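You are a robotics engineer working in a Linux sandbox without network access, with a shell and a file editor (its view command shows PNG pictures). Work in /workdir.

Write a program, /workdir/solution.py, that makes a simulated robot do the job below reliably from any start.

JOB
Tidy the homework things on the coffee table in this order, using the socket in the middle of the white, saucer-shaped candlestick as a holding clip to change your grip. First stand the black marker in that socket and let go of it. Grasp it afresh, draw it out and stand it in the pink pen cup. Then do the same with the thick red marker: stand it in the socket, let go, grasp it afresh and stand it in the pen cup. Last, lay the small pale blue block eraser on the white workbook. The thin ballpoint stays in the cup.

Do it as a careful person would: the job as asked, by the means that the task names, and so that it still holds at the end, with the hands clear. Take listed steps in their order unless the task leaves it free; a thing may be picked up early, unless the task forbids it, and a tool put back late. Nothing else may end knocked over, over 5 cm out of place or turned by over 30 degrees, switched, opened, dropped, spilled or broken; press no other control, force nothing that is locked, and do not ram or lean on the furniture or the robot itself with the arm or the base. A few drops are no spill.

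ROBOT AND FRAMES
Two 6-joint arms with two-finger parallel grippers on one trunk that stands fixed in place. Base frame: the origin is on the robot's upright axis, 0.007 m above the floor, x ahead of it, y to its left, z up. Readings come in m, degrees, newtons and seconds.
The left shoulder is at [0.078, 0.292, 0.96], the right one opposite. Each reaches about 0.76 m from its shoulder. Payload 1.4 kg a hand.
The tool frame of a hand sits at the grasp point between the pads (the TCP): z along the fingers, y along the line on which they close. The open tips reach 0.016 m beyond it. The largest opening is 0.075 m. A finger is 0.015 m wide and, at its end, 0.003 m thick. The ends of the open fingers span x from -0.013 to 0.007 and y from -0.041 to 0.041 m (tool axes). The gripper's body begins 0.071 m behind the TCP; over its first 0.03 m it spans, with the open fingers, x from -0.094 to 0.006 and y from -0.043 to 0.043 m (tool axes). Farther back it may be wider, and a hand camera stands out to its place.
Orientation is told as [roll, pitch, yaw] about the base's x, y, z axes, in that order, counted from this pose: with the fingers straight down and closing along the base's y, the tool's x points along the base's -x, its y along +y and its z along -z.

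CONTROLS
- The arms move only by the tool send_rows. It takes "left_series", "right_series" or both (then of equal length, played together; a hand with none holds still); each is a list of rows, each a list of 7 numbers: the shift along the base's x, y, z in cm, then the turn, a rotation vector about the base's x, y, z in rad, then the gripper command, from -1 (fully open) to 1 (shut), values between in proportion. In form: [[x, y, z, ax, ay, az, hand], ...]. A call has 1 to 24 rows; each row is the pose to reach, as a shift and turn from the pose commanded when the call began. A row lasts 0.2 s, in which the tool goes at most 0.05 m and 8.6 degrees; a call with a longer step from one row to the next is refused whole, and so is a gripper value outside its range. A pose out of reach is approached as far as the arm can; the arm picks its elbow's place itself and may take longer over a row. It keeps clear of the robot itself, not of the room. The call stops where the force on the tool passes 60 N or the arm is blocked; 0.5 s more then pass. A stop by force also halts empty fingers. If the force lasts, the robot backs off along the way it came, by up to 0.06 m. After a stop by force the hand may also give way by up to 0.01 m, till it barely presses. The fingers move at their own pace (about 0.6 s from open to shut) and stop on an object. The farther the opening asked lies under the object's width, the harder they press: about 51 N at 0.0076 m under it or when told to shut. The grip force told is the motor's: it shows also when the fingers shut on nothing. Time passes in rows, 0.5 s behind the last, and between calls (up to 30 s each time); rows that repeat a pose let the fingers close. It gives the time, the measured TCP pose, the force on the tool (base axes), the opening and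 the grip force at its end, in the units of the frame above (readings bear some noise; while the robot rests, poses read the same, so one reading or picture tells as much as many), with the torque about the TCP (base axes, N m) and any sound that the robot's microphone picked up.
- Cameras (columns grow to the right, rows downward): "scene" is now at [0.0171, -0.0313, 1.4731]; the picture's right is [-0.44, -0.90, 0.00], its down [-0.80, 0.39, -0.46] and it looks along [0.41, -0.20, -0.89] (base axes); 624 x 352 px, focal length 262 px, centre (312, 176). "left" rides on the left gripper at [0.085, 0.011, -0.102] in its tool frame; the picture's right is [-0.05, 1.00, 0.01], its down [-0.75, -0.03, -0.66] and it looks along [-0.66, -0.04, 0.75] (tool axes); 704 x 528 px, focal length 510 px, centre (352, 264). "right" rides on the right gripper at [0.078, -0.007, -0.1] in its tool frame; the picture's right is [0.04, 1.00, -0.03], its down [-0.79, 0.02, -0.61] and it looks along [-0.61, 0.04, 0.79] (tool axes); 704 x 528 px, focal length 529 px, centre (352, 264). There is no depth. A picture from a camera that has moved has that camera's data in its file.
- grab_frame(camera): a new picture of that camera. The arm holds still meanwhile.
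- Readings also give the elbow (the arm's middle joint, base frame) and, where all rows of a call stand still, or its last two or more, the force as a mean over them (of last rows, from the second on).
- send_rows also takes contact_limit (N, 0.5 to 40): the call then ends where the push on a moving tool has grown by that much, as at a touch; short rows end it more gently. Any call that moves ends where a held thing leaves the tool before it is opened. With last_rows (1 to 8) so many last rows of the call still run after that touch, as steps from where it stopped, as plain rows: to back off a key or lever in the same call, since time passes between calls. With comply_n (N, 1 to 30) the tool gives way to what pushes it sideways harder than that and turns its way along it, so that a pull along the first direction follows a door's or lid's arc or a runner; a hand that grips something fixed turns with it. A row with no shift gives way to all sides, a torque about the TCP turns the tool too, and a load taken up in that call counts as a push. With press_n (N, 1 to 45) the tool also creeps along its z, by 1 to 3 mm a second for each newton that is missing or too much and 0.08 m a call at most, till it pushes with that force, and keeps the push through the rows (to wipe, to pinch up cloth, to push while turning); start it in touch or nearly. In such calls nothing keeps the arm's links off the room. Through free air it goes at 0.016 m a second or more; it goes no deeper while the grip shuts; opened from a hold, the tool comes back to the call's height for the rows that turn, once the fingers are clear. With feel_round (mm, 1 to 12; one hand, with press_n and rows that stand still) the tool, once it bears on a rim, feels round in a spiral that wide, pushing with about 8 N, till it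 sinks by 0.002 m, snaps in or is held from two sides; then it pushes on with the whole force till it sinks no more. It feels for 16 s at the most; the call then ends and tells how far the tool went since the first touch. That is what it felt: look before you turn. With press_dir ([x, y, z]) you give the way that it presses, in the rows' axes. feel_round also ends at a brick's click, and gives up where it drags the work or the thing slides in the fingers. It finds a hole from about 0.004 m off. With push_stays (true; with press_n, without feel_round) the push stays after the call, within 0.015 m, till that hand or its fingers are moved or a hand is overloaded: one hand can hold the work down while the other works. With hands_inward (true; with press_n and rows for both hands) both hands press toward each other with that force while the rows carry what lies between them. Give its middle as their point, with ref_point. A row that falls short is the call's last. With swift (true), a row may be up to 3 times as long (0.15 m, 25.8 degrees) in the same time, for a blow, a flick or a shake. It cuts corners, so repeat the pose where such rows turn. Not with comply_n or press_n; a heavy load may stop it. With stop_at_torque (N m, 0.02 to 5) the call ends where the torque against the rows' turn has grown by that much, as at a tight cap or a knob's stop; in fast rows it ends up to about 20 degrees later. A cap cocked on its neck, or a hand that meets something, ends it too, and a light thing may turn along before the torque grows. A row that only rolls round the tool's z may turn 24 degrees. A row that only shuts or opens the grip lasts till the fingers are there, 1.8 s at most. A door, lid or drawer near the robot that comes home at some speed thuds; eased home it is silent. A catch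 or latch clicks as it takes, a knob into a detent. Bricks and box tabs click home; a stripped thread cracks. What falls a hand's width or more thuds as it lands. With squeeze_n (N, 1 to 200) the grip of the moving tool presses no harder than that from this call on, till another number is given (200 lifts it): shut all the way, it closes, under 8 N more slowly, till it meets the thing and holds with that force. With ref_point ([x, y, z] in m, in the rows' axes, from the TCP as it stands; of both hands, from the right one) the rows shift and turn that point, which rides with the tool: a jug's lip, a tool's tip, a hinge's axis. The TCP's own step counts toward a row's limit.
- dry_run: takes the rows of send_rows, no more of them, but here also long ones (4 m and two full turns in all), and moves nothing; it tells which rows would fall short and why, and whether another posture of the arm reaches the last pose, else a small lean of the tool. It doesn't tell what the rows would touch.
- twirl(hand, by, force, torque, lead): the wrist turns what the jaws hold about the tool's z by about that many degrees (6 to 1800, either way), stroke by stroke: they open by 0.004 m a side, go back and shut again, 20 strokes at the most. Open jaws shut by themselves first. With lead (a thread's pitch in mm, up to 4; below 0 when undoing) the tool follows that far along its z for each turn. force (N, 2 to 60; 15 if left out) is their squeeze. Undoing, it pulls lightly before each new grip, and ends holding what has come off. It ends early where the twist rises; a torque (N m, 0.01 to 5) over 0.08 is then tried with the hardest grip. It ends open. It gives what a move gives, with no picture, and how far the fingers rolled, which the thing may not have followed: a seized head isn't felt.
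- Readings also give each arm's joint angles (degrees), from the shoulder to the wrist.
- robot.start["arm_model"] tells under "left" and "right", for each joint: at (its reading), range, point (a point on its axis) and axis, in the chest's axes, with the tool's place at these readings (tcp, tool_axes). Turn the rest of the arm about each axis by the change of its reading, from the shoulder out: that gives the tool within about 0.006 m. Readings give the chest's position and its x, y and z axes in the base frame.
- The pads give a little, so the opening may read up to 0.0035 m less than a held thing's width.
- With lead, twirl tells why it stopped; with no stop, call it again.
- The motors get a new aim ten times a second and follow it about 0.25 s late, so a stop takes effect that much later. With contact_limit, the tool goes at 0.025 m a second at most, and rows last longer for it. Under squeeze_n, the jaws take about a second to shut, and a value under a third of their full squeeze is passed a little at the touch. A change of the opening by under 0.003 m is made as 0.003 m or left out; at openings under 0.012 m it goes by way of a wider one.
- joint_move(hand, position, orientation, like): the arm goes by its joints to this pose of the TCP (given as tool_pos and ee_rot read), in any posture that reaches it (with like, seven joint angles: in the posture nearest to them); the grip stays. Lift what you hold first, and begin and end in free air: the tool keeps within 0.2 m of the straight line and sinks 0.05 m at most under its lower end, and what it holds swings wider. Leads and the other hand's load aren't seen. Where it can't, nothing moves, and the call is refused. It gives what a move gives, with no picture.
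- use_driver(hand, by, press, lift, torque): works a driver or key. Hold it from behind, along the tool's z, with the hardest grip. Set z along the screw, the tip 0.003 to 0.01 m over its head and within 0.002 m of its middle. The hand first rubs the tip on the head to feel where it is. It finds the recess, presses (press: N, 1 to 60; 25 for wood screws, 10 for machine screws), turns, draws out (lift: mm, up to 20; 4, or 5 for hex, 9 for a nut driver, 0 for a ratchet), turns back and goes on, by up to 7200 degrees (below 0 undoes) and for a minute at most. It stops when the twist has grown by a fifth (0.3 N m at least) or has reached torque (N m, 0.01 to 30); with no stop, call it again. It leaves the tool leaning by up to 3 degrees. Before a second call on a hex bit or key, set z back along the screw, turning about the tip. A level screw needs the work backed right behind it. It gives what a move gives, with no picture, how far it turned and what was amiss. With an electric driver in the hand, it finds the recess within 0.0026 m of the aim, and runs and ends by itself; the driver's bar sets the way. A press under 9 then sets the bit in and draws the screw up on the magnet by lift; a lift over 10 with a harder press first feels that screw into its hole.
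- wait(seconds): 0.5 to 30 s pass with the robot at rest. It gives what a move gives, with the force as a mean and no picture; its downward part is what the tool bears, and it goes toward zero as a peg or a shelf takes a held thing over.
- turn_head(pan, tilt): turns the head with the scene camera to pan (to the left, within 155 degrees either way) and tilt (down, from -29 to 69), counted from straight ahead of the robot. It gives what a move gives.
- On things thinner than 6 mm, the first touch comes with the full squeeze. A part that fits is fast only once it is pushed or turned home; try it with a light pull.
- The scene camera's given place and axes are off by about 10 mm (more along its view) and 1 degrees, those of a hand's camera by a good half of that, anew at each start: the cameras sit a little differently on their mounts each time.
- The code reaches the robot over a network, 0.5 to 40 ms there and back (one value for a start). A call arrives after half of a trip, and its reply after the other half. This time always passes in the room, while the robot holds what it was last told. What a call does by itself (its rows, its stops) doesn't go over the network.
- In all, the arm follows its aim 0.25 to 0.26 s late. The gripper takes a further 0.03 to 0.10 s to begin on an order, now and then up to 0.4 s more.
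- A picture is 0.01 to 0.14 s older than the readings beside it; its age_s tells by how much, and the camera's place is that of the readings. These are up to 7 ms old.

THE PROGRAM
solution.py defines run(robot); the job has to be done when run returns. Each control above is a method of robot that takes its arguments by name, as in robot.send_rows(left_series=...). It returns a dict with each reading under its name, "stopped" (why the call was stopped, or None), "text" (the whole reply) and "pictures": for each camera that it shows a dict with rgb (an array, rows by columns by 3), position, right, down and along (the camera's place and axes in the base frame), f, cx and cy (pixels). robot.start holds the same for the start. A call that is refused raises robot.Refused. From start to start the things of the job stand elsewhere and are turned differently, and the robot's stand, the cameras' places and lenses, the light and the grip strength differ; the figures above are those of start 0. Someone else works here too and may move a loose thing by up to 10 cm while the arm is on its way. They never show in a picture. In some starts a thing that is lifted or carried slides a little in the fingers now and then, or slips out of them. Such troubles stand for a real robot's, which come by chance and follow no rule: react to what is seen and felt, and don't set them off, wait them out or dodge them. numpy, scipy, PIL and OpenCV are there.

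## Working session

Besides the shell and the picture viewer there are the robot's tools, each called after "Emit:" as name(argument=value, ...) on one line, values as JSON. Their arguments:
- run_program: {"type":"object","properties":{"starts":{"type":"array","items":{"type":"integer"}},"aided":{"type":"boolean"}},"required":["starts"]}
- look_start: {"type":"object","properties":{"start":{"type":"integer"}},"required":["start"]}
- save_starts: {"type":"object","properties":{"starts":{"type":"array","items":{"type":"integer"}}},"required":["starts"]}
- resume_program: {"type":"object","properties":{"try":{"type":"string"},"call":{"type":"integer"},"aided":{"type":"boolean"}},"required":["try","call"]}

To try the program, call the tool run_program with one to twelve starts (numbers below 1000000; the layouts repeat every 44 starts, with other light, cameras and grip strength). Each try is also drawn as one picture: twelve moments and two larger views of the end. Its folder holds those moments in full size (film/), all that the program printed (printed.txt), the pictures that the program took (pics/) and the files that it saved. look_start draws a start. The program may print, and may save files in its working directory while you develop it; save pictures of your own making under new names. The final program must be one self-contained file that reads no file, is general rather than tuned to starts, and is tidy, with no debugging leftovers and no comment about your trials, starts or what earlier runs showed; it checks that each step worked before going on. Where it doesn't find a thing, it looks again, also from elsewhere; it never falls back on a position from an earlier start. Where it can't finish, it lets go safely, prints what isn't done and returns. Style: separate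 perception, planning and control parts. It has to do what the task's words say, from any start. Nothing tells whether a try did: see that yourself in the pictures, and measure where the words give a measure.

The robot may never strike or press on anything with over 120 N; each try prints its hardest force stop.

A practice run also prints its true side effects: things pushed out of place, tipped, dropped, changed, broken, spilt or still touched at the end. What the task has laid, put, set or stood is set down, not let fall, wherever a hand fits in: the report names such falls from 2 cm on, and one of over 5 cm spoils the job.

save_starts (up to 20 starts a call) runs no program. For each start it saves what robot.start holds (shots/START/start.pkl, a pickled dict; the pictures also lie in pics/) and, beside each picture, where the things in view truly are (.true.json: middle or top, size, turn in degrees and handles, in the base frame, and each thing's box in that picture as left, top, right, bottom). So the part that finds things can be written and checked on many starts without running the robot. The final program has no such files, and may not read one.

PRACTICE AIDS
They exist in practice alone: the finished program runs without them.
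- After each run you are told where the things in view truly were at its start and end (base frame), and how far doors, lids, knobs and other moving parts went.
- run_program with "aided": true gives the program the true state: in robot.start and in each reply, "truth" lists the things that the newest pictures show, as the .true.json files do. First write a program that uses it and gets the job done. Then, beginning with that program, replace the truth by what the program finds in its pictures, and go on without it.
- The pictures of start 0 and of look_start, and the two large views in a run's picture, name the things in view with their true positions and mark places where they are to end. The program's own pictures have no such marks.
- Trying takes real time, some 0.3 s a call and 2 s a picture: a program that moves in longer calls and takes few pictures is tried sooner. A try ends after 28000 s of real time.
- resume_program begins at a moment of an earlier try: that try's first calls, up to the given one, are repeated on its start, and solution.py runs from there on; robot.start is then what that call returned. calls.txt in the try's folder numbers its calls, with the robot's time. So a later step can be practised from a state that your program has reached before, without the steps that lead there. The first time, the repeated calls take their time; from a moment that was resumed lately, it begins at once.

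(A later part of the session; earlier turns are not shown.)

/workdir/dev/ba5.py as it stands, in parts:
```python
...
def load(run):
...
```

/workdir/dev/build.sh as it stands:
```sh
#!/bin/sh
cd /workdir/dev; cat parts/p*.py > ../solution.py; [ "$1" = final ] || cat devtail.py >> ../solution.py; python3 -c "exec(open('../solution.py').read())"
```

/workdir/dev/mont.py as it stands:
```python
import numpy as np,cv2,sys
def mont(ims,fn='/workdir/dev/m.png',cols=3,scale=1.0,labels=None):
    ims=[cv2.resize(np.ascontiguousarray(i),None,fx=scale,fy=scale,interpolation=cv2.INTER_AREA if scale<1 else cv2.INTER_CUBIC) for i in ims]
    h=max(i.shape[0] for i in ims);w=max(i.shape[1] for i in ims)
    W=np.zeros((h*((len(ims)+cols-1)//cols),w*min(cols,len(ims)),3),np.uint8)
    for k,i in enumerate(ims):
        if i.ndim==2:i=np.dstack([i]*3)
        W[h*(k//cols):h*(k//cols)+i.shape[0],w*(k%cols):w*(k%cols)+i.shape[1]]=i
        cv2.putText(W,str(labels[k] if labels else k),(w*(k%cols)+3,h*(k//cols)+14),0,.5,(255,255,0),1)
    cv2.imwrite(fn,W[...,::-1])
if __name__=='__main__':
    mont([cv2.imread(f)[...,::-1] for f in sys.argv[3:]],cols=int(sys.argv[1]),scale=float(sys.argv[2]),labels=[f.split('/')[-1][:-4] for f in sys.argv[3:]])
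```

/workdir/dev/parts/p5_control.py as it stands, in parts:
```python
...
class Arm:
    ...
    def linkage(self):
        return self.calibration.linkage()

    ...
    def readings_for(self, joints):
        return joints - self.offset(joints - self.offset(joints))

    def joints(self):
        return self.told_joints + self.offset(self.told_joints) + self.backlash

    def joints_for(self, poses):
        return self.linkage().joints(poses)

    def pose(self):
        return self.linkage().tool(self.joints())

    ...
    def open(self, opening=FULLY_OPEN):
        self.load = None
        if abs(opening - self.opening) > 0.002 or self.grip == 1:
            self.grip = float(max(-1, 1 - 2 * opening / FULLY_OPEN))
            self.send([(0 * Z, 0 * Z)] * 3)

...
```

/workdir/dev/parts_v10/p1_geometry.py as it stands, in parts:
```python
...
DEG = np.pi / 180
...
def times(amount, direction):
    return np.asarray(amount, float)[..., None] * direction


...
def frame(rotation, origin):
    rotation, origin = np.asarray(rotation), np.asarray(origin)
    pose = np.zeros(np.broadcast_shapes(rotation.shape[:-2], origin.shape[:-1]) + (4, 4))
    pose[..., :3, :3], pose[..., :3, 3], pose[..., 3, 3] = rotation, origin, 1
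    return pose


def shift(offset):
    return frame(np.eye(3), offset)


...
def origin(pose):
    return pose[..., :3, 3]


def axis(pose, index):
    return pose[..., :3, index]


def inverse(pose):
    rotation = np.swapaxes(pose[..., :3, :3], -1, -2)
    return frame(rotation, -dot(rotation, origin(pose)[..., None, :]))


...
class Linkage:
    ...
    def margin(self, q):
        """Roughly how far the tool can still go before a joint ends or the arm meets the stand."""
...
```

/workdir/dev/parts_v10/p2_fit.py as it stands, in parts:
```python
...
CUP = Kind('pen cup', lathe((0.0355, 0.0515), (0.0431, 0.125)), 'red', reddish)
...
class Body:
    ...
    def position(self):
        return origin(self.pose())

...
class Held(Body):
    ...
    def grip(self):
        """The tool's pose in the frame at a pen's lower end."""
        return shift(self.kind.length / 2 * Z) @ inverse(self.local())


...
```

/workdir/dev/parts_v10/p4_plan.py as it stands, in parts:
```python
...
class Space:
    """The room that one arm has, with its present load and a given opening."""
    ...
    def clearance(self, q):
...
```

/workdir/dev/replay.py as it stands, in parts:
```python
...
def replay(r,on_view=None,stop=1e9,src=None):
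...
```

```bash
cd /workdir/dev && cat parts/p3_world.py | sed -n 95,259p; grep -n "^CUP\|^SOCKET\|^BLACK\|^RED\|^BALLPOINT" -A2 parts/p2*.py
```

```text
        known = self.things[pen]
        lying = known.carrier is self.table
        body = Body(pen, known.carrier, known.local(), [0.002, 0.002, 0.003, DEG, DEG, 0])
        if not lying:
            x, y, _ = origin(inverse(body.pose()) @ view.camera())
            body.guess = body.guess @ turn(np.arctan2(y, x) * Z)
        climb(body, [view], ACROSS, {SLIDE: (0.012, 0.0006)}, ACROSS_FINELY)
        flanks, marks = pen_edges(body, view)
        body.error.value[SLIDE] = 0
        there = np.nansum(flanks) > 0.45 * max(2, np.isfinite(flanks).sum()) and not np.all(marks < 0.25)
        if there and lying:
            farther = Body(pen, self.table, body.local(), np.ones(6))
            there = climb(farther, [view], {SLIDE: (0.11, 0.0008)}).score < body.score + 0.04
        if there and pen_colour(body, [view]) >= 0.5:
            self.things[pen] = body
        return self.things[pen] is body

    def detect_socket(self, view, known, radius):
        """Find the candlestick near a known place by its hole, where little else of it shows."""
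        x, y, _ = origin(view.camera()) - known.position()
        facing = shift(origin(known.local())) @ turn(np.arctan2(y, x) * Z)
        found = Body(CANDLESTICK, self.table, facing, [radius / 2, radius / 2, 0, 0, 0, 0])
        parts = [found, Body(SOCKET, found, np.eye(4), np.zeros(6))]
        outlines = [Outline(part, view) for part in parts]
        offsets = np.linspace(-radius, radius, 41)
        found.error.value = np.stack(grid(offsets, offsets, 0, 0, 0, 0), -1)
        support = sum(outline.support(3).mean(-1) for outline in outlines)
        found.error.value = found.error.value[(support - 4 * norm(found.error.value)).argmax()]
        fit(parts, [view], [found.error], reaches=(3, 2, 2))
        rim, hole = (Outline(part, view) for part in parts)
        view.known_edges.append(hole.pixels)
        return found if max(rim.score(), hole.score()) > 0.5 else None

    def put(self, kind, base):
        """Believe from now on that a thing rests at this footing, whatever was sighted before."""
        self.things[kind] = self.resting(kind, origin(base), turn_of(base)[2], 0.001)
        for pen in self.pens_in(kind):
            pen.carrier = self.things[kind]

    def sighted(self, found, view, same_within):
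        """Take in a detection; gives how far the thing is from where it was believed to be."""
        kind, known = found.kind, self.things.get(found.kind)
        gap = ground_gap(found, known) if known else np.inf
        self.last_place[kind] = found.position()
        if isinstance(kind, Pen):
            self.things[kind] = found
            return gap
        if gap > same_within:
            self.put(kind, footing(found))
        elif len(kind.yaws) > 1 and dot(axis(footing(found), 0), axis(footing(known), 0)) < 0:
            found = reverse(found)
        outline, = fit([found], [view], [found.error], reaches=(2.5, 2))
        outline.body = self.things[kind]
        outline.weights *= 1.0 if kind is CANDLESTICK else 0.4
        self.sightings.append(outline)
        return gap

    def refine(self):
        """Adjust everything to all sightings, and drop those that don't agree with the rest."""
        while self.sightings:
            unknowns = list(dict.fromkeys(u for s in self.sightings for u in s.unknowns()))
            adjust(self.sightings, unknowns, tolerance=1000, rounds=3)
            errors = [np.average(s.misfit() ** 2, weights=s.weights + 1e-9) for s in self.sightings]
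            if max(errors) < 2.5 ** 2:
                return
            del self.sightings[np.argmax(errors)]

    def shift_pens(self, offset):
        """Lying pens have no part in the adjustment; this lets them follow what it has shifted."""
        for kind, body in self.things.items():
            if isinstance(kind, Pen) and body.carrier is self.table:
                body.guess = shift(offset * LEVEL) @ body.guess

    def standing(self, pen, holder, foot, lean):
        """A pen that stands in a holder, with its lower end at foot (holder's axes)."""
        guess = shift(foot + lean * pen.length / 2) @ swing(Z, lean)
        sigma = [0.004, 0.004, 0.0015, 2.5 * DEG, 2.5 * DEG, 0]
        return Body(pen, self.things[holder], guess, sigma)

    def detect_standing(self, views, pen, holder):
        """Find how a pen stands in the socket or in the cup."""
        def rough_promise(feet, leans):
            trials = self.standing(pen, holder, feet, leans)
            return pen_contrast(trials, views) * (pen_colour(trials, views, 0.15) > 0.4)

        feet, leans = ways_to_stand(pen, holder)
        promise = in_batches(rough_promise, feet, leans)
        short_list = np.argsort(-promise)[:1000]
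        feet, leans = feet[short_list], leans[short_list]
        promise = promise[short_list] * pen_likeness(self.standing(pen, holder, feet, leans), views)
        found = []
        for _ in range(6):
            best = promise.argmax()
            found.append(climb(self.standing(pen, holder, feet[best], leans[best]), views,
                               *[PITCH_FINELY, ACROSS_FINELY, SHIFT_FINELY] * 2))
            promise[norm(leans - leans[best]) < 0.04] = 0
        found = [body for body in found if pen_colour(body, views, 0.15) > 0.4]
        return most_alike(found, 0.33 + 0.4 / len(views))

    def sight_standing(self, views, pen, holder):
        """Update the pens believed to be in a holder, and this one; gives those that are seen."""
        seen = []
        for kind in (BLACK, RED, BALLPOINT):
            if kind is BALLPOINT:
                views = [view.duplicate() for view in views]
                for view, marker in itertools.product(views, seen):
                    view.hide(Outline(self.things[marker], view).pixels, margin=2)
            found = (kind is pen or self.holder_of(kind) is holder) and self.detect_standing(views, kind, holder)
            if found:
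                self.things[kind] = found
                seen.append(kind)
        return seen

    def shows_on_paper(self, view):
        """Whether blue shows where the eraser is believed to be; its sunlit sides look like paper."""
        rim = Outline(self.things[ERASER], view).pixels
        inside, around = (rim.mean(0) + np.multiply.outer(scales, rim - rim.mean(0))
                          for scales in (np.linspace(0.3, 1.1, 9), [1.6, 2]))
        blueness = view.cue('blue on white')[0]
        paper = np.quantile(sample(blueness, around), 0.8)
        return ((sample(blueness, inside) > paper + 3) & view.shows(inside)).mean() > 0.06

    def holder_of(self, kind):
        return getattr(getattr(self.things.get(kind), 'carrier', None), 'kind', None)

    def pens_in(self, holder):
        return [body for kind, body in self.things.items() if self.holder_of(kind) is holder]

    def capsules(self, without=()):
        """The things as obstacles: (one end, other end, radius)."""
        found = []
        for kind, body in self.things.items():
            pose = body.pose()
            if kind in without:
                continue
            if self.holder_of(kind) is CANDLESTICK and not body.score:  # not yet seen, it may lean any way
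                found.append((*[origin(pose) + 0.01 * Z] * 2, 0.53 * kind.length))
            elif isinstance(kind, Pen):
                found.append((*pen_ends(pose, kind), kind.radius))
            elif kind is CUP:
                found.append((*place(pose, np.outer([0.03, 0.1], Z)), 0.046))
                if BALLPOINT not in self.things:
                    found.append((*place(pose, np.outer([0.13, 0.13], Z)), 0.068))
            elif kind is CANDLESTICK:
                found.append((*place(pose, np.outer([-0.05, -0.05], Z)), 0.09))
            elif kind is ERASER:
                found.append((*place(pose, np.outer([-0.022, 0.022], X) + 0.013 * Z), 0.018))
            else:
                for y in np.linspace(-0.093, 0.093, 7):
                    found.append((*place(pose, np.outer([-0.138, 0.138], X) + y * Y), 0.017))
        return found


def reverse(body):
    """The same resting thing, turned end for end."""
    rest = body.kind.rest
    guess = body.local() @ inverse(rest) @ turn(np.pi * Z) @ rest
    return Body(body.kind, body.carrier, guess, body.error.sigma)


def ground_gap(a, b):
    """How far apart two estimates of a resting thing are; along a pen it counts less."""
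    change = inverse(footing(b)) @ footing(a)
    weights = [0.4, 1, 0] if isinstance(a.kind, Pen) else LEVEL
    return norm(origin(change) * weights) + 0.3 * a.kind.extent().max() * abs(change[1, 0])
parts/p2_fit.py:84:SOCKET = Kind('socket', place(shift(0.033 * Z) @ turn(-0.19 * Y), lathe((0.011, 0))), 'dark', any_colour)
parts/p2_fit.py:85:CUP = Kind('pen cup', lathe((0.0355, 0.0515), (0.0431, 0.125)), 'red', reddish)
parts/p2_fit.py-86-WORKBOOK = Kind('workbook', block(0.297, 0.21, 0.014), 'white', whitish, (0.01, 0.01, 0.01), 1.5)
parts/p2_fit.py-87-ERASER = Kind('eraser', block(0.060, 0.0225, 0.026), 'blue', pale_blue, (0.06, 0.07, 0.07), 6)
parts/p2_fit.py:88:BLACK = Pen('black marker', 0.215, 0.0075, 'bluish', partly_black)
parts/p2_fit.py:89:RED = Pen('red marker', 0.185, 0.0075, 'red', red_not_black)
parts/p2_fit.py:90:BALLPOINT = Pen('ballpoint', 0.175, 0.004, 'dark', lambda r, g, b: any_colour(r, g, b).any(-1))
parts/p2_fit.py-91-
parts/p2_fit.py:92:SOCKET_FLOOR, SOCKET_TOP = 0.005, 0.035
parts/p2_fit.py:93:CUP_FLOOR, CUP_TOP, CUP_FLOOR_RADIUS, CUP_TOP_RADIUS = 0.004, 0.125, 0.0215, 0.040
parts/p2_fit.py-94-
parts/p2_fit.py-95-
```

```bash
cd /workdir/dev && ./build.sh && md5sum ../solution.py
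```

```text
56cf09a42ea71548356c0c8956036097  ../solution.py
```

View /workdir/runs/038_start4657/film/10_519s.png

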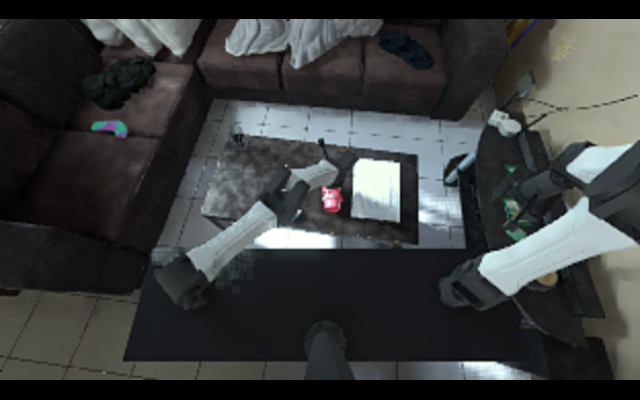

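Emit:
run_program(starts=[4657,4747], aided=true)

```text
start 4657: the program ran to its end; ended at 503 s after 303 calls; force stops 0; side effects: none; picture: runs/039_start4657/film.png
truly, at the start (base frame, m): marker middle [0.379, -0.081, 0.462], turned -97.0 degrees; white candlestick top [0.568, 0.178, 0.46], turned -7.0 degrees; marker middle [0.383, -0.011, 0.462], turned -97.0 degrees; eraser middle [0.394, 0.125, 0.468], turned 43.0 degrees; workbook middle [0.524, -0.245, 0.462], turned 173.0 degrees; ballpoint pen middle [0.555, -0.009, 0.541], turned 99.0 degrees; enamel candlestick middle [0.58, 0.177, 0.472], turned -7.0 degrees; pen cup middle [0.574, -0.005, 0.517], turned 99.0 degrees; coffee table middle [0.559, 0.038, 0.231], turned -98.0 degrees
truly, at the end (base frame, m): marker middle [0.575, 0.007, 0.566], turned 19.0 degrees; white candlestick top [0.569, 0.178, 0.46], turned -7.0 degrees; marker middle [0.564, -0.001, 0.551], turned 57.0 degrees; eraser middle [0.525, -0.243, 0.482], turned -17.0 degrees; workbook middle [0.524, -0.245, 0.462], turned 173.0 degrees
Trying again: the red marker is not seen where it was.

start 4747: the program ran to its end; ended at 602 s after 365 calls; force stops 0; side effects: none; picture: runs/039_start4747/film.png
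truly, at the start (base frame, m): marker middle [0.44, -0.066, 0.433], turned -90.0 degrees; white candlestick top [0.581, 0.162, 0.431], turned 0.0 degrees; marker middle [0.437, -0.09, 0.433], turned -90.0 degrees; eraser middle [0.424, 0.009, 0.439], turned -19.0 degrees; workbook middle [0.608, -0.315, 0.433], turned -95.0 degrees; ballpoint pen middle [0.622, 0.003, 0.512], turned -90.0 degrees; pen cup middle [0.602, 0.002, 0.488], turned -90.0 degrees; enamel candlestick middle [0.593, 0.162, 0.443], turned 0.0 degrees; coffee table middle [0.59, 0.022, 0.214], turned -91.0 degrees
truly, at the end (base frame, m): marker middle [0.602, -0.028, 0.536], turned -76.0 degrees; white candlestick top [0.584, 0.161, 0.431], turned -1.0 degrees; pen cup top [0.602, 0.002, 0.43], turned -90.0 degrees; marker middle [0.603, 0.012, 0.522], turned 169.0 degrees; eraser middle [0.612, -0.317, 0.453], turned -86.0 degrees; workbook middle [0.608, -0.315, 0.433], turned -95.0 degrees
Trying again: the pen cup is not seen where it was.
Trying again: the eraser is not seen where it was.
```

```bash
cd /workdir/dev && grep -n "touch_down\|measure_held\|plan_regrasp" ../runs/039_start4657/trace.txt | tail -22; cat ../runs/038_start4657/pics/326_left.json; echo; grep -n "class HandView" -A48 parts/p2_fit.py; cat lib.py | head -40
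```

```text
74: 77    measure_held(black marker:0.00) -> black marker:0.55
76: 80    measure_held(black marker:0.00) -> black marker:0.52
78: 83    measure_held(black marker:0.00) -> black marker:0.53
79: 85    touch_down(left 0.0120 [-0. -0. -1.]) -> inf
80: 92    touch_down(left 0.0220 [-0. -0. -1.]) -> -0.0006
98:112   plan_regrasp(black marker) -> 0.0057 left
104:126    measure_held(black marker:0.00) -> black marker:0.69
107:128    touch_down(left 0.0250 [ 0.02 -0.05 -1.  ]) -> -0.0117
134:164   touch_down(left 0.0080) -> -0.0007
139:177    measure_held(red marker:0.00) -> red marker:0.54
141:179    measure_held(red marker:0.00) -> red marker:0.54
143:181    measure_held(red marker:0.00) -> red marker:0.55
145:183    measure_held(red marker:0.00) -> red marker:0.50
147:186    measure_held(red marker:0.00) -> red marker:0.50
149:189    measure_held(red marker:0.00) -> red marker:0.51
150:191    touch_down(left 0.0120 [-0. -0. -1.]) -> inf
151:199    touch_down(left 0.0220 [-0. -0. -1.]) -> -0.0010
170:218   plan_regrasp(red marker) -> 0.0024 left
174:232    measure_held(red marker:0.00) -> red marker:0.59
177:235    touch_down(left 0.0250 [ 0.06 -0.   -1.  ]) -> -0.0006
199:278   touch_down(right -0.0010) -> inf
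204:288    touch_down(right) -> -0.0013
{"position": [0.5796, 0.0072, 0.883], "right": [0.2793, -0.9582, 0.062], "down": [-0.9438, -0.2621, 0.2011], "along": [-0.1765, -0.1147, -0.9776], "f": 493.9, "cx": 352.0, "cy": 264.0, "age_s": 0.095}
307:class HandView(View):
308-    def __init__(self, picture, calibration, told_joints, backlash, opening):
309-        super().__init__(picture)
310-        self.calibration, self.opening = calibration, opening
311-        self.joints = told_joints + backlash + calibration.nominal.droop(told_joints)
312-        self.told_mount = inverse(calibration.nominal.tool(told_joints)) @ self.told
313-        self.slack = Unknown(*[0.06 * DEG] * 6)
314-
315-    def tool(self):
316-        error = self.calibration.joint_error.value + self.slack.value
317-        return self.calibration.linkage().tool(self.joints + error)
318-
319-    def mount(self):
320-        return self.told_mount @ nudge(self.calibration.mount_error.value)
321-
322-    def camera(self):
323-        return self.tool() @ self.mount()
324-
325-    def unknowns(self):
326-        return self.calibration.unknowns() + [self.slack]
327-
328-    def hide_hand(self, margin=3):
329-        """Mask the hand and nothing else."""
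330-        self.free = np.pad(np.ones(np.subtract(self.rgb.shape[:2], 4), np.uint8), 2)
331-        base = np.array([(-0.075, 0.002, -0.06), (0.006, 0, -0.08), (0.006, 0.028, -0.07)])
332-        finger = np.vstack([Finger.EDGE, base]) + (self.opening / 2 + 0.001 * (margin == 0)) * Y
333-        body = np.array([(6, -70, -67), (6, 70, -67), (6, 70, -120), (6, -70, -120)]) / 1000
334-        for part in (finger, finger * [1, -1, 1], body):
335-            self.hide(self.pixels(place(inverse(self.mount()), part)), margin)
336-
337-
338-class Outline:
339-    """Points on a body's silhouette in one view, and the picture's edges that match them."""
340-
341-    def __init__(self, body, view):
342-        self.body, self.view = body, view
343-        corners = body.kind.corners
344-        seen = body.in_camera(view, corners)
345-        pixels = view.pixels(seen)
346-        order = body.silhouette(pixels)
347-        sides = np.diff(pixels[order], axis=0)
348-        way = np.r_[0, np.cumsum(norm(np.diff(seen[order], axis=0)))]
349-        count = int(np.clip(norm(sides).sum() / 2.5, 32, 200))
350-        at = np.interp((np.arange(count) + 0.5) / count * way[-1], way, np.arange(len(way)))
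351-        side, part = at.astype(int), (at % 1)[:, None]
352-        a, b = order[side], order[side + 1]
353-        self.points = corners[a] + part * (corners[b] - corners[a])
354-        self.pixels = view.pixels(seen[a] + part * (seen[b] - seen[a]))
355-        self.normals = unit(sides[side, ::-1] * [1, -1])
import pickle,glob,time,sys,os,truth as tr
from mont import mont
for _f in sorted(glob.glob('/workdir/dev/parts/p*.py')): exec(compile(open(_f).read(),_f,'exec'))
np.set_printoptions(precision=1,suppress=True,linewidth=220)
def told(st,c): return frame(Rotation.from_euler('xyz',st[c+'_ee_rot'],degrees=True).as_matrix()@np.diag([-1.,1,-1]),st[c+'_tool_pos'])
KN={'black':BLACK,'red':RED,'eraser':ERASER,'workbook':WORKBOOK,'pen cup':CUP,'white candlestick_top':CANDLESTICK,'ballpoint pen':BALLPOINT}
def tpos(T,n): return np.array(T[n].get('centre') or T[n]['top'])
def draw(view,bodies,k=1,gamma=.7):
    im=np.clip((view.rgb/255.)**gamma*255,0,255).astype(np.uint8);im[view.free==0]//=2
    im=cv2.resize(im,None,fx=k,fy=k,interpolation=cv2.INTER_CUBIC)
    for b in bodies:
        if b is None: continue
        for u in (b if isinstance(b,Outline) else Outline(b,view)).pixels:
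            x,y=((u+.5)*k).astype(int)
            if 0<=x<im.shape[1] and 0<=y<im.shape[0]: im[y:y+2,x:x+2]=(0,255,0)
    return im
class Plain(HandView):
    def __init__(s,o):
        C=o['cam'];View.__init__(s,dict(rgb=np.ascontiguousarray(cv2.imread(o['file'])[...,::-1]),f=o['f'],cx=352,cy=264,right=C[:3,0],down=C[:3,1],along=C[:3,2],position=C[:3,3]));s.o=o;s.opening=o['opening'];s.hide_hand()
    def tool(s): return s.o['tool']
    def mount(s): return inverse(s.o['tool'])@s.o['cam']
    def unknowns(s): return []
def data(pat='*'):
    for f in sorted(glob.glob(f'/workdir/dev/data/{pat}.pkl')):
        for o in pickle.load(open(f,'rb')): yield o
def world_of(o):
    W=World();W.table.error.value[0]=o['h']-.43
    for k in KN.values():
        if k.name in o['things']:
            P,rest=o['things'][k.name];b=W.resting(k,0*Z,0,.001);b.guess=shift(-o['h']*Z)@P
            if rest: W.things[k]=b
    return W
def strip(v,P,k=3,w=14,l=125):
    a=P[:3,2];c=P[:3,3];s=unit(np.cross(a,c-v.camera()[:3,3]))
    pts=c+np.arange(-l,l,1/k)[None,:,None]/1000*a+np.arange(-w,w,1/k)[:,None,None]/1000*s
    im=sample(v.rgb,v.project(pts),cv2.INTER_CUBIC);return ((im/255.)**.6*255).astype(np.uint8)
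def offset(o): return (o['things']['candlestick'][0][:3,3]-tpos(o['T'],'white candlestick_top'))*LEVEL
if os.path.exists('/workdir/dev/m.png'): os.remove('/workdir/dev/m.png')
```

```bash
cd /workdir/dev && cat > t_rise.py <<'E'
import replay,json,numpy as np,pickle
G,J,F,V=replay.replay('039_start4657',stop=234)
globals().update({k:v for k,v in G.items() if k[:2]!='__'})
arm=J.arms['left'];W=J.world;tm=arm.view.told_mount
print('cup',W.things[CUP].position()*1000,'jerr',arm.calibration.joint_error.value/DEG)
for n in (266,295,326):
    j=json.load(open(f'/workdir/runs/038_start4657/pics/{n}_left.json'))
    R=np.transpose([j['right'],j['down'],j['along']]);u,_,vt=np.linalg.svd(R)
    T=frame(u@vt,j['position'])@inverse(tm);q=arm.calibration.nominal.joints(T)
    arm.told_joints=q;hover=arm.pose();st=hover@inverse(arm.load.grip())
    print(n,'q',q/DEG,'margin',1000*arm.linkage().margin(arm.joints()),'tool',origin(hover)*1000,'z',axis(hover,2)*100)
    for d in (.11,.125):
        arm.told_joints=arm.readings_for(arm.joints_for(shift(-d*Z)@hover))
        lifts=np.arange(0,.19,.02);P=shift(times(lifts,Z))@arm.pose();jj=arm.joints_for(P)
        cl=Space(arm,W).clearance(jj);m=arm.linkage().margin(jj)
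        print('  down',d,'q',arm.told_joints/DEG,'\n   clear',cl*1000,'\n   margin',m*1000,'best',lifts[np.where(m>-.002,np.minimum(cl,.035)+.01*np.minimum(lifts,.06),-1).argmax()])
E
python3 t_rise.py
```

```text
Trying again: the red marker is not seen where it was.
cup [572.6 -16.4 455.7] jerr [-1.5  0.7 -0.  -0.8  1.4 -2. ]
266 q [ -15.9   69.3   41.7   58.5  -29.2 -114.2] margin 10.047020772026222 tool [562.   22.2 766.9] z [  2.2 -48.8 -87.3]
  down 0.11 q [ -16.1   86.    33.8   49.7  -29.2 -114.3] 
   clear [  6.2   6.    8.4  23.2  41.6  59.7  78.3  96.9 115.5 134.2] 
   margin [ 9.9  9.9 10.  10.  10.  10.  10.1 10.1 10.1 10.1] best 0.08
  down 0.125 q [ -16.1   89.    31.1   49.4  -29.2 -114.3] 
   clear [  6.3   6.1   5.9  12.   27.7  46.   64.4  82.9 101.6 120.1] 
   margin [ 9.9  9.9  9.9 10.  10.  10.  10.  10.1 10.1 10.1] best 0.1
295 q [-36.   65.1  44.3  57.8  12.6 108.7] margin 21.688796947981693 tool [556.4  20.5 770.2] z [ 32.6   6.2 -94.3]
  down 0.11 q [-36.2  80.1  40.3  46.8  12.6 108.5] 
   clear [ 11.2  22.9  28.6  39.6  53.6  69.   84.8 100.9 117.2 133.8] 
   margin [22.  21.9 21.9 21.8 21.8 21.7 21.7 21.6 21.6 21.5] best 0.06
  down 0.125 q [-36.3  82.8  38.4  46.   12.6 108.5] 
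   clear [  9.3  13.6  23.3  30.9  42.8  57.2  72.7  88.8 105.1 121.4] 
   margin [22.  22.  21.9 21.9 21.8 21.8 21.7 21.6 21.6 21.5] best 0.08
326 q [-41.4  68.6  43.9  53.5  21.4 117.1] margin 3.9421641631178637 tool [547.9 -15.3 757.7] z [ 43.4  13.5 -89.1]
  down 0.11 q [-41.7  85.6  35.5  45.   21.4 117. ] 
   clear [  0.8   0.8   0.8  11.9  30.4  48.3  66.7  85.2 103.4 121.9] 
   margin [4.3 4.2 4.2 4.1 4.  4.  3.9 3.9 3.8 3.7] best 0.1
  down 0.125 q [-41.7  88.7  32.8  44.7  21.5 116.9] 
   clear [  0.9   0.8   0.8   1.3  16.2  34.9  53.   71.3  89.8 108. ] 
   margin [4.3 4.3 4.2 4.1 4.1 4.  4.  3.9 3.8 3.8] best 0.12
```

```bash
cd /workdir && cat > solution.py <<'E'
def run(robot):
    s = robot.start
    print({k: v for k, v in s.items() if k.startswith('left') or k == 'stopped'})
    print(s['text'][:300])
    robot.grab_frame(camera='left'); robot.grab_frame(camera='scene')
E
```

```text
(no output)
```

Emit:
resume_program(try="038_start4657", call=304)

```text
start 4657: the program ran to its end; ended at 484 s after 2 calls; force stops 0; side effects: cup pen2 is still touched; picture: runs/040_start4657/film.png
truly, at the start (base frame, m): marker middle [0.379, -0.081, 0.462], turned -97.0 degrees; white candlestick top [0.568, 0.178, 0.46], turned -7.0 degrees; marker middle [0.383, -0.011, 0.462], turned -97.0 degrees; eraser middle [0.394, 0.125, 0.468], turned 43.0 degrees; workbook middle [0.524, -0.245, 0.462], turned 173.0 degrees; ballpoint pen middle [0.555, -0.009, 0.541], turned 99.0 degrees; enamel candlestick middle [0.58, 0.177, 0.472], turned -7.0 degrees; pen cup middle [0.574, -0.005, 0.517], turned 99.0 degrees; coffee table middle [0.559, 0.038, 0.231], turned -98.0 degrees
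truly, at the end (base frame, m): marker middle [0.57, 0.022, 0.563], turned 8.0 degrees; white candlestick top [0.569, 0.178, 0.46], turned -7.0 degrees; pen cup top [0.574, -0.005, 0.459], turned 100.0 degrees; marker middle [0.559, -0.01, 0.551], turned 127.0 degrees; eraser middle [0.394, 0.125, 0.468], turned 43.0 degrees; workbook middle [0.524, -0.245, 0.462], turned 173.0 degrees; ballpoint pen middle [0.566, -0.024, 0.54], turned 87.0 degrees; pen cup middle [0.574, -0.005, 0.517], turned 100.0 degrees; coffee table middle [0.559, 0.038, 0.231], turned -98.0 degrees; enamel candlestick middle [0.581, 0.177, 0.472], turned -7.0 degrees
{'stopped': None, 'left_tool_pos': [0.5603, -0.0052, 0.6289], 'left_ee_rot': [4.3, 26.6, -154.8], 'left_contact_force': [-3.3, 2.2, 4.4], 'left_ft_torque': [0.06, 0.17, 0.02], 'left_gripper_width': 0.0109, 'left_grip_force': 59.2, 'left_joint angles': [41.1, 90.5, 0.0, 44.1, 29.9, 112.3, -117.8], 'left_elbow': [0.2741, 0.113, 0.9582], "left joints allow a turn about the tool's z of": [0.0, -30.0]}
t: 484.0
left_tool_pos: [0.5603, -0.0052, 0.6289]
left_ee_rot: [4.3, 26.6, -154.8]
left_contact_force: [-3.3, 2.2, 4.4]
left_ft_torque: [0.06, 0.17, 0.02]
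left_gripper_width: 0.0109
left_grip_force: 59.2
left_joint angles: [41.1, 90.5, 0.0, 44.1, 29.9, 112.3, -117.8]
left_elbow: [0.2741, 0.113, 0.95
```

Emit:
resume_program(try="038_start4657", call=305)

```text
start 4657: the program ran to its end; ended at 486 s after 2 calls; force stops 0; side effects: cup pen2 is still touched; picture: runs/041_start4657/film.png
truly, at the start (base frame, m): marker middle [0.379, -0.081, 0.462], turned -97.0 degrees; white candlestick top [0.568, 0.178, 0.46], turned -7.0 degrees; marker middle [0.383, -0.011, 0.462], turned -97.0 degrees; eraser middle [0.394, 0.125, 0.468], turned 43.0 degrees; workbook middle [0.524, -0.245, 0.462], turned 173.0 degrees; ballpoint pen middle [0.555, -0.009, 0.541], turned 99.0 degrees; enamel candlestick middle [0.58, 0.177, 0.472], turned -7.0 degrees; pen cup middle [0.574, -0.005, 0.517], turned 99.0 degrees; coffee table middle [0.559, 0.038, 0.231], turned -98.0 degrees
truly, at the end (base frame, m): marker middle [0.57, 0.022, 0.563], turned 8.0 degrees; white candlestick top [0.569, 0.178, 0.46], turned -7.0 degrees; pen cup top [0.574, -0.005, 0.459], turned 100.0 degrees; marker middle [0.558, -0.008, 0.635], turned 127.0 degrees; eraser middle [0.394, 0.125, 0.468], turned 43.0 degrees; workbook middle [0.524, -0.245, 0.462], turned 173.0 degrees; ballpoint pen middle [0.566, -0.024, 0.54], turned 87.0 degrees; pen cup middle [0.574, -0.005, 0.517], turned 100.0 degrees; enamel candlestick middle [0.581, 0.177, 0.472], turned -7.0 degrees; coffee table middle [0.559, 0.038, 0.231], turned -98.0 degrees
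{'stopped': None, 'left_tool_pos': [0.5599, -0.0039, 0.714], 'left_ee_rot': [4.1, 26.6, -154.9], 'left_contact_force': [5.0, -5.1, -2.7], 'left_ft_torque': [0.01, -0.04, 0.01], 'left_gripper_width': 0.0109, 'left_grip_force': 59.2, 'left_joint angles': [41.1, 75.1, 0.0, 55.5, 34.0, 112.3, -117.8], 'left_elbow': [0.2671, 0.119, 1.0282], 'left hand out of reach, approached as far as the arm can': 'row 9 (row 9: joint 6 at its end (1 is at the shoulder); short by 0.015 m and 1.0 degrees)', "left joints allow a turn about the tool's z of": [0.0, -50.0]}
t: 486.3
left_tool_pos: [0.5599, -0.0039, 0.714]
left_ee_rot: [4.1, 26.6, -154.9]
left_contact_force: [5.0, -5.1, -2.7]
left_ft_torque: [0.01, -0.04, 0.01]
left_gripper_width: 0.0109
left_grip_force: 59.2
left_joint angles: [41.1, 75.1, 0.0, 55.5, 34.0, 112.3, -117.8]
left_elbow: [0.2671, 0.119, 1.0
```

Emit:
resume_program(try="038_start4657", call=306)

```text
start 4657: the program ran to its end; ended at 490 s after 2 calls; force stops 0; side effects: cup pen2 is still touched; picture: runs/042_start4657/film.png
truly, at the start (base frame, m): marker middle [0.379, -0.081, 0.462], turned -97.0 degrees; white candlestick top [0.568, 0.178, 0.46], turned -7.0 degrees; marker middle [0.383, -0.011, 0.462], turned -97.0 degrees; eraser middle [0.394, 0.125, 0.468], turned 43.0 degrees; workbook middle [0.524, -0.245, 0.462], turned 173.0 degrees; ballpoint pen middle [0.555, -0.009, 0.541], turned 99.0 degrees; enamel candlestick middle [0.58, 0.177, 0.472], turned -7.0 degrees; pen cup middle [0.574, -0.005, 0.517], turned 99.0 degrees; coffee table middle [0.559, 0.038, 0.231], turned -98.0 degrees
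truly, at the end (base frame, m): marker middle [0.57, 0.022, 0.563], turned 8.0 degrees; white candlestick top [0.569, 0.178, 0.46], turned -7.0 degrees; marker middle [0.579, -0.005, 0.55], turned 126.0 degrees; eraser middle [0.394, 0.125, 0.468], turned 43.0 degrees; workbook middle [0.524, -0.245, 0.462], turned 173.0 degrees; ballpoint pen middle [0.566, -0.024, 0.54], turned 87.0 degrees; pen cup middle [0.574, -0.005, 0.517], turned 100.0 degrees; coffee table middle [0.559, 0.038, 0.231], turned -98.0 degrees; enamel candlestick middle [0.581, 0.177, 0.472], turned -7.0 degrees
{'stopped': None, 'left_tool_pos': [0.589, -0.0006, 0.6238], 'left_ee_rot': [4.6, 34.3, -152.4], 'left_contact_force': [0.4, 0.3, 10.8], 'left_ft_torque': [0.4, 0.39, -0.03], 'left_gripper_width': 0.0112, 'left_grip_force': 59.2, 'left_joint angles': [40.6, 105.6, 0.0, 17.4, 38.0, 119.4, -118.3], 'left_elbow': [0.2681, 0.122, 0.8892], 'left hand out of reach, approached as far as the arm can': 'row 15 (row 15: joint 6 at its end (1 is at the shoulder); short by 0.02 m and 1.0 degrees)', "left joints allow a turn about the tool's z of": [0.0, 0.0]}
t: 489.9
left_tool_pos: [0.589, -0.0006, 0.6238]
left_ee_rot: [4.6, 34.3, -152.4]
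left_contact_force: [0.4, 0.3, 10.8]
left_ft_torque: [0.4, 0.39, -0.03]
left_gripper_width: 0.0112
left_grip_force: 59.2
left_joint angles: [40.6, 105.6, 0.0, 17.4, 38.0, 119.4, -118.3]
left_elbow: [0.2681, 0.122, 0.88
```

Emit:
resume_program(try="038_start4657", call=307)

```text
start 4657: the program ran to its end; ended at 493 s after 2 calls; force stops 0; side effects: cup pen2 is still touched; picture: runs/043_start4657/film.png
truly, at the start (base frame, m): marker middle [0.379, -0.081, 0.462], turned -97.0 degrees; white candlestick top [0.568, 0.178, 0.46], turned -7.0 degrees; marker middle [0.383, -0.011, 0.462], turned -97.0 degrees; eraser middle [0.394, 0.125, 0.468], turned 43.0 degrees; workbook middle [0.524, -0.245, 0.462], turned 173.0 degrees; ballpoint pen middle [0.555, -0.009, 0.541], turned 99.0 degrees; enamel candlestick middle [0.58, 0.177, 0.472], turned -7.0 degrees; pen cup middle [0.574, -0.005, 0.517], turned 99.0 degrees; coffee table middle [0.559, 0.038, 0.231], turned -98.0 degrees
truly, at the end (base frame, m): marker middle [0.537, 0.013, 0.564], turned -17.0 degrees; white candlestick top [0.569, 0.178, 0.46], turned -7.0 degrees; marker middle [0.532, -0.007, 0.623], turned 125.0 degrees; eraser middle [0.394, 0.125, 0.468], turned 43.0 degrees; workbook middle [0.524, -0.245, 0.462], turned 173.0 degrees; ballpoint pen middle [0.511, -0.03, 0.541], turned 56.0 degrees; pen cup middle [0.525, -0.014, 0.517], turned 69.0 degrees; enamel candlestick middle [0.581, 0.177, 0.472], turned -7.0 degrees; coffee table middle [0.559, 0.038, 0.231], turned -98.0 degrees
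{'stopped': None, 'left_tool_pos': [0.5556, 0.0022, 0.6978], 'left_ee_rot': [3.0, 26.6, -155.0], 'left_contact_force': [5.2, -4.6, -3.1], 'left_ft_torque': [0.08, -0.08, -0.01], 'left_gripper_width': 0.0112, 'left_grip_force': 59.2, 'left_joint angles': [41.0, 76.5, 0.0, 56.5, 32.5, 112.8, -117.6], 'left_elbow': [0.2691, 0.118, 1.0222], "left joints allow a turn about the tool's z of": [0.0, -50.0]}
t: 493.2
left_tool_pos: [0.5556, 0.0022, 0.6978]
left_ee_rot: [3.0, 26.6, -155.0]
left_contact_force: [5.2, -4.6, -3.1]
left_ft_torque: [0.08, -0.08, -0.01]
left_gripper_width: 0.0112
left_grip_force: 59.2
left_joint angles: [41.0, 76.5, 0.0, 56.5, 32.5, 112.8, -117.6]
left_elbow: [0.2691, 0.118, 1.
```

```bash
cd /workdir && cp dev/final_v10.py solution.py && md5sum solution.py
```

```text
9ec49e480adb0468171b1209b9853e93  solution.py
```

```bash
cd /workdir && cat > solution.py <<'E'
def run(robot):
    s = robot.start
    print({k: v for k, v in s.items() if k.startswith('left') or k == 'stopped'})
    robot.grab_frame(camera='left'); robot.grab_frame(camera='scene')
E
```

```text
(no output)
```

Emit:
resume_program(try="038_start4657", call=246)

```text
start 4657: the program ran to its end; ended at 393 s after 2 calls; force stops 0; side effects: cup pen2 is still touched; cup pen3 is still touched; picture: runs/044_start4657/film.png
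truly, at the start (base frame, m): marker middle [0.379, -0.081, 0.462], turned -97.0 degrees; white candlestick top [0.568, 0.178, 0.46], turned -7.0 degrees; marker middle [0.383, -0.011, 0.462], turned -97.0 degrees; eraser middle [0.394, 0.125, 0.468], turned 43.0 degrees; workbook middle [0.524, -0.245, 0.462], turned 173.0 degrees; ballpoint pen middle [0.555, -0.009, 0.541], turned 99.0 degrees; enamel candlestick middle [0.58, 0.177, 0.472], turned -7.0 degrees; pen cup middle [0.574, -0.005, 0.517], turned 99.0 degrees; coffee table middle [0.559, 0.038, 0.231], turned -98.0 degrees
truly, at the end (base frame, m): marker middle [0.569, 0.024, 0.565], turned 8.0 degrees; white candlestick top [0.569, 0.178, 0.46], turned -7.0 degrees; marker middle [0.569, 0.006, 0.569], turned 11.0 degrees; eraser middle [0.394, 0.125, 0.468], turned 43.0 degrees; workbook middle [0.524, -0.245, 0.462], turned 173.0 degrees; ballpoint pen middle [0.562, -0.017, 0.539], turned 86.0 degrees; pen cup middle [0.574, -0.005, 0.517], turned 99.0 degrees; enamel candlestick middle [0.581, 0.177, 0.472], turned -7.0 degrees; coffee table middle [0.559, 0.038, 0.231], turned -98.0 degrees
{'stopped': None, 'left_tool_pos': [0.567, 0.0142, 0.6511], 'left_ee_rot': [1.9, 32.2, 95.8], 'left_contact_force': [5.5, -1.2, -0.2], 'left_ft_torque': [0.09, 0.05, -0.04], 'left_gripper_width': 0.0115, 'left_grip_force': 59.2, 'left_joint angles': [17.8, 91.3, 0.0, 39.2, 37.4, 59.9, 116.3], 'left_elbow': [0.3301, 0.213, 0.9542], "left joints allow a turn about the tool's z of": [20.0, 0.0]}
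```

Emit:
resume_program(try="038_start4657", call=273)

```text
start 4657: the program ran to its end; ended at 433 s after 2 calls; force stops 0; side effects: cup pen2 is still touched; picture: runs/045_start4657/film.png
truly, at the start (base frame, m): marker middle [0.379, -0.081, 0.462], turned -97.0 degrees; white candlestick top [0.568, 0.178, 0.46], turned -7.0 degrees; marker middle [0.383, -0.011, 0.462], turned -97.0 degrees; eraser middle [0.394, 0.125, 0.468], turned 43.0 degrees; workbook middle [0.524, -0.245, 0.462], turned 173.0 degrees; ballpoint pen middle [0.555, -0.009, 0.541], turned 99.0 degrees; enamel candlestick middle [0.58, 0.177, 0.472], turned -7.0 degrees; pen cup middle [0.574, -0.005, 0.517], turned 99.0 degrees; coffee table middle [0.559, 0.038, 0.231], turned -98.0 degrees
truly, at the end (base frame, m): marker middle [0.571, 0.023, 0.563], turned 16.0 degrees; white candlestick top [0.569, 0.178, 0.46], turned -7.0 degrees; marker middle [0.569, 0.001, 0.551], turned 133.0 degrees; eraser middle [0.394, 0.125, 0.468], turned 43.0 degrees; workbook middle [0.524, -0.245, 0.462], turned 173.0 degrees; ballpoint pen middle [0.563, -0.018, 0.539], turned 87.0 degrees; pen cup middle [0.574, -0.005, 0.517], turned 100.0 degrees; coffee table middle [0.559, 0.038, 0.231], turned -98.0 degrees; enamel candlestick middle [0.581, 0.177, 0.472], turned -7.0 degrees
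{'stopped': None, 'left_tool_pos': [0.5658, 0.0111, 0.6274], 'left_ee_rot': [10.0, 20.0, -141.1], 'left_contact_force': [-6.4, 5.4, 6.3], 'left_ft_torque': [-0.01, 0.18, -0.06], 'left_gripper_width': 0.0112, 'left_grip_force': 59.2, 'left_joint angles': [38.5, 91.2, 0.0, 40.2, 33.9, 106.9, -106.6], 'left_elbow': [0.2821, 0.123, 0.9552], "left joints allow a turn about the tool's z of": [10.0, -20.0]}
```

```bash
cd /workdir && cp dev/final_v10.py solution.py; cd dev; cat parts/p2b_pens.py | sed -n 60,128p; grep -n "class Held" -A22 parts/p2_fit.py
python3 - <<'E'
import pickle,glob,collections,re
C=collections.Counter();n=0
for f in sorted(glob.glob('/workdir/runs/*/log.pkl')):
    try: L=pickle.load(open(f,'rb'))
    except Exception as e: continue
    n+=1
    for i,(name,k,r) in enumerate(L):
        for key in r:
            if 'reach' in key or 'short' in key:
                rows=len(k.get('left_series') or k.get('right_series') or [])
                print(f.split('/')[3],i,rows,r[key][:150])
            elif not key.startswith(('left_','right_')): C[re.sub(r'\d+','N',key)]+=1
print(n,C)
print(L[0][2]['arm_model']['left'])
E
```

```text
def pen_likeness(body, views):
    """From 0 to 1, how much the pictures look like the pen at its present pose."""
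    total = weights = 0
    for view in views:
        weight = broadside(facing_pose(body, view))
        flanks, marks = (np.log((0.12 + np.nan_to_num(clear, nan=0.25)) / 0.37).mean(-1)
                         for clear in pen_edges(body, view))
        total = total + weight * (flanks + body.mark_share * (marks - flanks))
        weights = weights + weight
    return 0.37 * np.exp(total / np.maximum(weights, 0.6 * len(views))) - 0.12


def pen_colour(body, views, from_part=-0.45):
    """The share of a pen that has its colour, from a part of its length above the middle on."""
    z, y = grid(np.linspace(from_part, 0.46, 8) * body.kind.length, np.linspace(-0.5, 0.5, 5) * body.kind.radius)
    shares = []
    for view in views:
        pixels = view.pixels(place(facing_pose(body, view), times(y, Y) + times(z, Z)))
        pixels = pixels.reshape(pixels.shape[:-2] + (8, 5, 2))
        coloured = body.kind.colour(*np.moveaxis(sample(view.rgb, pixels).astype(np.float32), -1, 0))
        shares.append(np.where(view.shows(pixels[..., 2, :]), coloured, 0.5).mean(-1))
    return np.mean(shares, 0)


def climb(body, views, *searches):
    """Move a pen to where it looks most alike; a search maps its errors' indices to (span, step)."""
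    def likeness_at(errors):
        body.error.value = errors
        return pen_likeness(body, views)

    for search in searches:
        offsets = [[0.0]] * 6
        for index, (span, step) in search.items():
            offsets[index] = np.arange(-span, span + step / 2, step)
        trials = body.error.value + np.stack(grid(*offsets), -1)
        likeness = in_batches(likeness_at, trials)
        best = (likeness - 0.02 * np.log1p(norm(trials / body.error.sigma) ** 2)).argmax()
        body.error.value, body.score = trials[best], likeness[best]
    return body


def most_alike(bodies, least):
    return max([body for body in bodies if body.score > least], key=lambda body: body.score, default=None)


# A pen's errors: shifts along its x (down, as it lies), y (aside) and z, and turns about x and y.
SINK, ASIDE, SLIDE, VEER, PITCH = range(5)
ACROSS = {ASIDE: (0.009, 0.0006), VEER: (3 * DEG, 0.5 * DEG)}
ACROSS_FINELY = {ASIDE: (0.0015, 0.00025), VEER: (1.25 * DEG, 0.25 * DEG)}
LENGTHWISE = {SLIDE: (0.09, 0.001)}
SHIFT_FINELY = {SINK: (0.002, 0.001), ASIDE: (0.001, 0.0005), SLIDE: (0.004, 0.0005)}
PITCH_FINELY = {SINK: (0.003, 0.0005), PITCH: (2 * DEG, 0.25 * DEG)}
SETTLED = {PITCH: (1.2 * DEG, 0.2 * DEG), SLIDE: (0.003, 0.001)}
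IN_THE_FINGERS = {PITCH: (24 * DEG, 0.4 * DEG), SLIDE: (0.05, 0.0008)}


def measure_held(load, views):
    """How a pen sits in the fingers: as it was grasped, unless it is plainly seen to have slid."""
    views = [view.duplicate() for view in views]
    for view in views:
        view.hide_hand(margin=0)
        for edge in view.known_edges:
            cv2.polylines(view.free, [edge.round().astype(np.int32)], True, 0, 7)
    steady = climb(Held(load.kind, load.local()), views, ACROSS_FINELY, SETTLED, ACROSS_FINELY)
    slid = climb(Held(load.kind, load.local()), views,
                 ACROSS_FINELY, IN_THE_FINGERS, ACROSS_FINELY, PITCH_FINELY, SHIFT_FINELY)
    for body in (steady, slid):
        body.end_clearness = max(np.nan_to_num(pen_edges(body, view)[1][0]) for view in views)
    return slid if slid.score > steady.score + 0.08 and slid.end_clearness > 0.4 else steady
154:class Held(Body):
155-    """A thing between the pads: it can slide along them and turn about their line."""
156-
157-    def __init__(self, kind, held):
158-        self.pivot, self.end_clearness = frame(held[:3, :3], 0.006 * Z), 0.0
159-        sigma = [0.0012, 0.0005, 0.0025, 0.7 * DEG, 1 * DEG, 0]
160-        super().__init__(kind, InHand(), inverse(self.pivot) @ held, sigma)
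161-
162-    def local(self):
163-        return self.pivot @ nudge(self.error.value) @ self.guess
164-
165-    def grip(self):
166-        """The tool's pose in the frame at a pen's lower end."""
167-        return shift(self.kind.length / 2 * Z) @ inverse(self.local())
168-
169-
170-class Finger(Body):
171-    """A finger's outline as the hand's own camera sees it: outer edge, tip, inner edge."""
172-
173-    EDGE = np.array([(6.1, 20.9, -47), (5.9, 7, -13.2), (5.4, 2.7, 13.7), (5, 1.3, 15),
174-                     (3.8, 0.1, 14.6), (-4.3, -0.6, 12.6), (-19.6, 0.2, -0.2), (-45, 2, -28)]) / 1000
175-
176-    def __init__(self, sign, opening):
011_start4 122 4 row 2 (row 2: joint 2 at its end (1 is at the shoulder); short by 0.004 m and 0.0 degrees)
011_start4 123 4 row 1 (row 1: joint 2 at its end (1 is at the shoulder); short by 0.005 m and 0.0 degrees)
011_start4 125 2 row 2 (row 2: joint 2 at its end (1 is at the shoulder); short by 0.004 m and 0.0 degrees)
011_start4 126 2 row 2 (row 2: joint 2 at its end (1 is at the shoulder); short by 0.004 m and 0.0 degrees)
012_start0 58 2 row 2 (row 2: the arm would meet the robot's body; short by 0.003 m and 0.0 degrees)
012_start23 74 2 row 2 (row 2: the arm would meet the robot's body; short by 0.003 m and 0.0 degrees)
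014_start1 32 14 row 13 (row 13: the arm would meet the robot's body; short by 0.013 m and 4.0 degrees)
014_start7 110 24 row 22 (row 22: the arm would meet the robot's body; short by 0.011 m and 3.0 degrees)
014_start7 175 4 row 3 (row 3: the arm would meet the robot's body; short by 0.004 m and 0.0 degrees)
014_start7 176 2 row 2 (row 2: the arm would meet the robot's body; short by 0.003 m and 0.0 degrees)
014_start7 346 2 row 2 (row 2: the arm would meet the robot's body; short by 0.003 m and 0.0 degrees)
014_start7 347 2 row 2 (row 2: the arm would meet the robot's body; short by 0.003 m and 0.0 degrees)
014_start7 471 2 row 2 (row 2: the arm would meet the robot's body; short by 0.003 m and 0.0 degrees)
014_start7 472 2 row 2 (row 2: the arm would meet the robot's body; short by 0.003 m and 0.0 degrees)
016_start1 139 5 row 2 (row 2: the arm would meet the robot's body; short by 0.006 m and 1.0 degrees)
016_start1 140 2 row 1 (row 1: the arm would meet the robot's body; short by 0.004 m and 0.0 degrees)
018_start23 72 2 row 2 (row 2: the arm would meet the robot's body; short by 0.003 m and 0.0 degrees)
019_start35 783 2 row 2 (row 2: joint 2 at its end (1 is at the shoulder); short by 0.003 m and 0.0 degrees)
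019_start38 126 3 row 2 (row 2: the arm would meet the robot's body; short by 0.011 m and 1.0 degrees)
022_start712 320 2 row 2 (row 2: joint 2 at its end (1 is at the shoulder); short by 0.003 m and 0.0 degrees)
023_start1185 372 2 row 2 (row 2: joint 2 at its end (1 is at the shoulder); short by 0.004 m and 0.0 degrees)
023_start1185 375 2 row 2 (row 2: joint 2 at its end (1 is at the shoulder); short by 0.003 m and 0.0 degrees)
023_start1185 411 2 row 2 (row 2: joint 2 at its end (1 is at the shoulder); short by 0.004 m and 0.0 degrees)
127 Counter({'stopped': 44621, 'text': 44621, 'truth': 44621, 'pictures': 44621, 't': 36166, 'chest position': 36166, 'chest axes': 36166, 'head pan, tilt': 36166, "left joints allow a turn about the tool's z of": 23354, "right joints allow a turn about the tool's z of": 12501, 'taken': 8455, 'arm_model': 127, 'heard': 14, 'stopped in row N (left hand)': 6, 'the left forearm leant on something, up to N N': 3, 'stopped in row N (right hand)': 2})
{'at': [30.44, 49.63, 0.0, 89.04, 40.8, 89.86, 30.14], 'range': [[-148.0, 173.0], [-88.0, 118.0], [0.0, 0.0], [2.0, 175.0], [-88.0, 88.0], [2.0, 178.0], [-118.0, 118.0]], 'point': [[0.06, 0.3, -0.0409], [0.0772, 0.2898, 0.0], [0.0772, 0.2898, 0.0], [0.2506, 0.1879, 0.171], [0.429, 0.0831, 0.0267], [0.4636, 0.0628, -0.047], [0.4298, 0.0826, -0.0826]], 'axis': [[0.0, 0.0, -1.0], [0.5067, 0.8621, 0.0], [0.0, 0.0, 0.0], [0.5067, 0.8621, 0.0], [0.5067, 0.8621, 0.0], [0.8621, -0.5066, 0.0093], [-0.0068, 0.0068, 1.0]], 'slides': [False, False, False, False, False, False, False], 'tcp': [0.3867, 0.0819, -0.2139], 'tool_axes': [[-1.0, 0.0053, -0.0069], [0.0054, 1.0, -0.0068], [0.0068, -0.0068, -1.0]]}
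```

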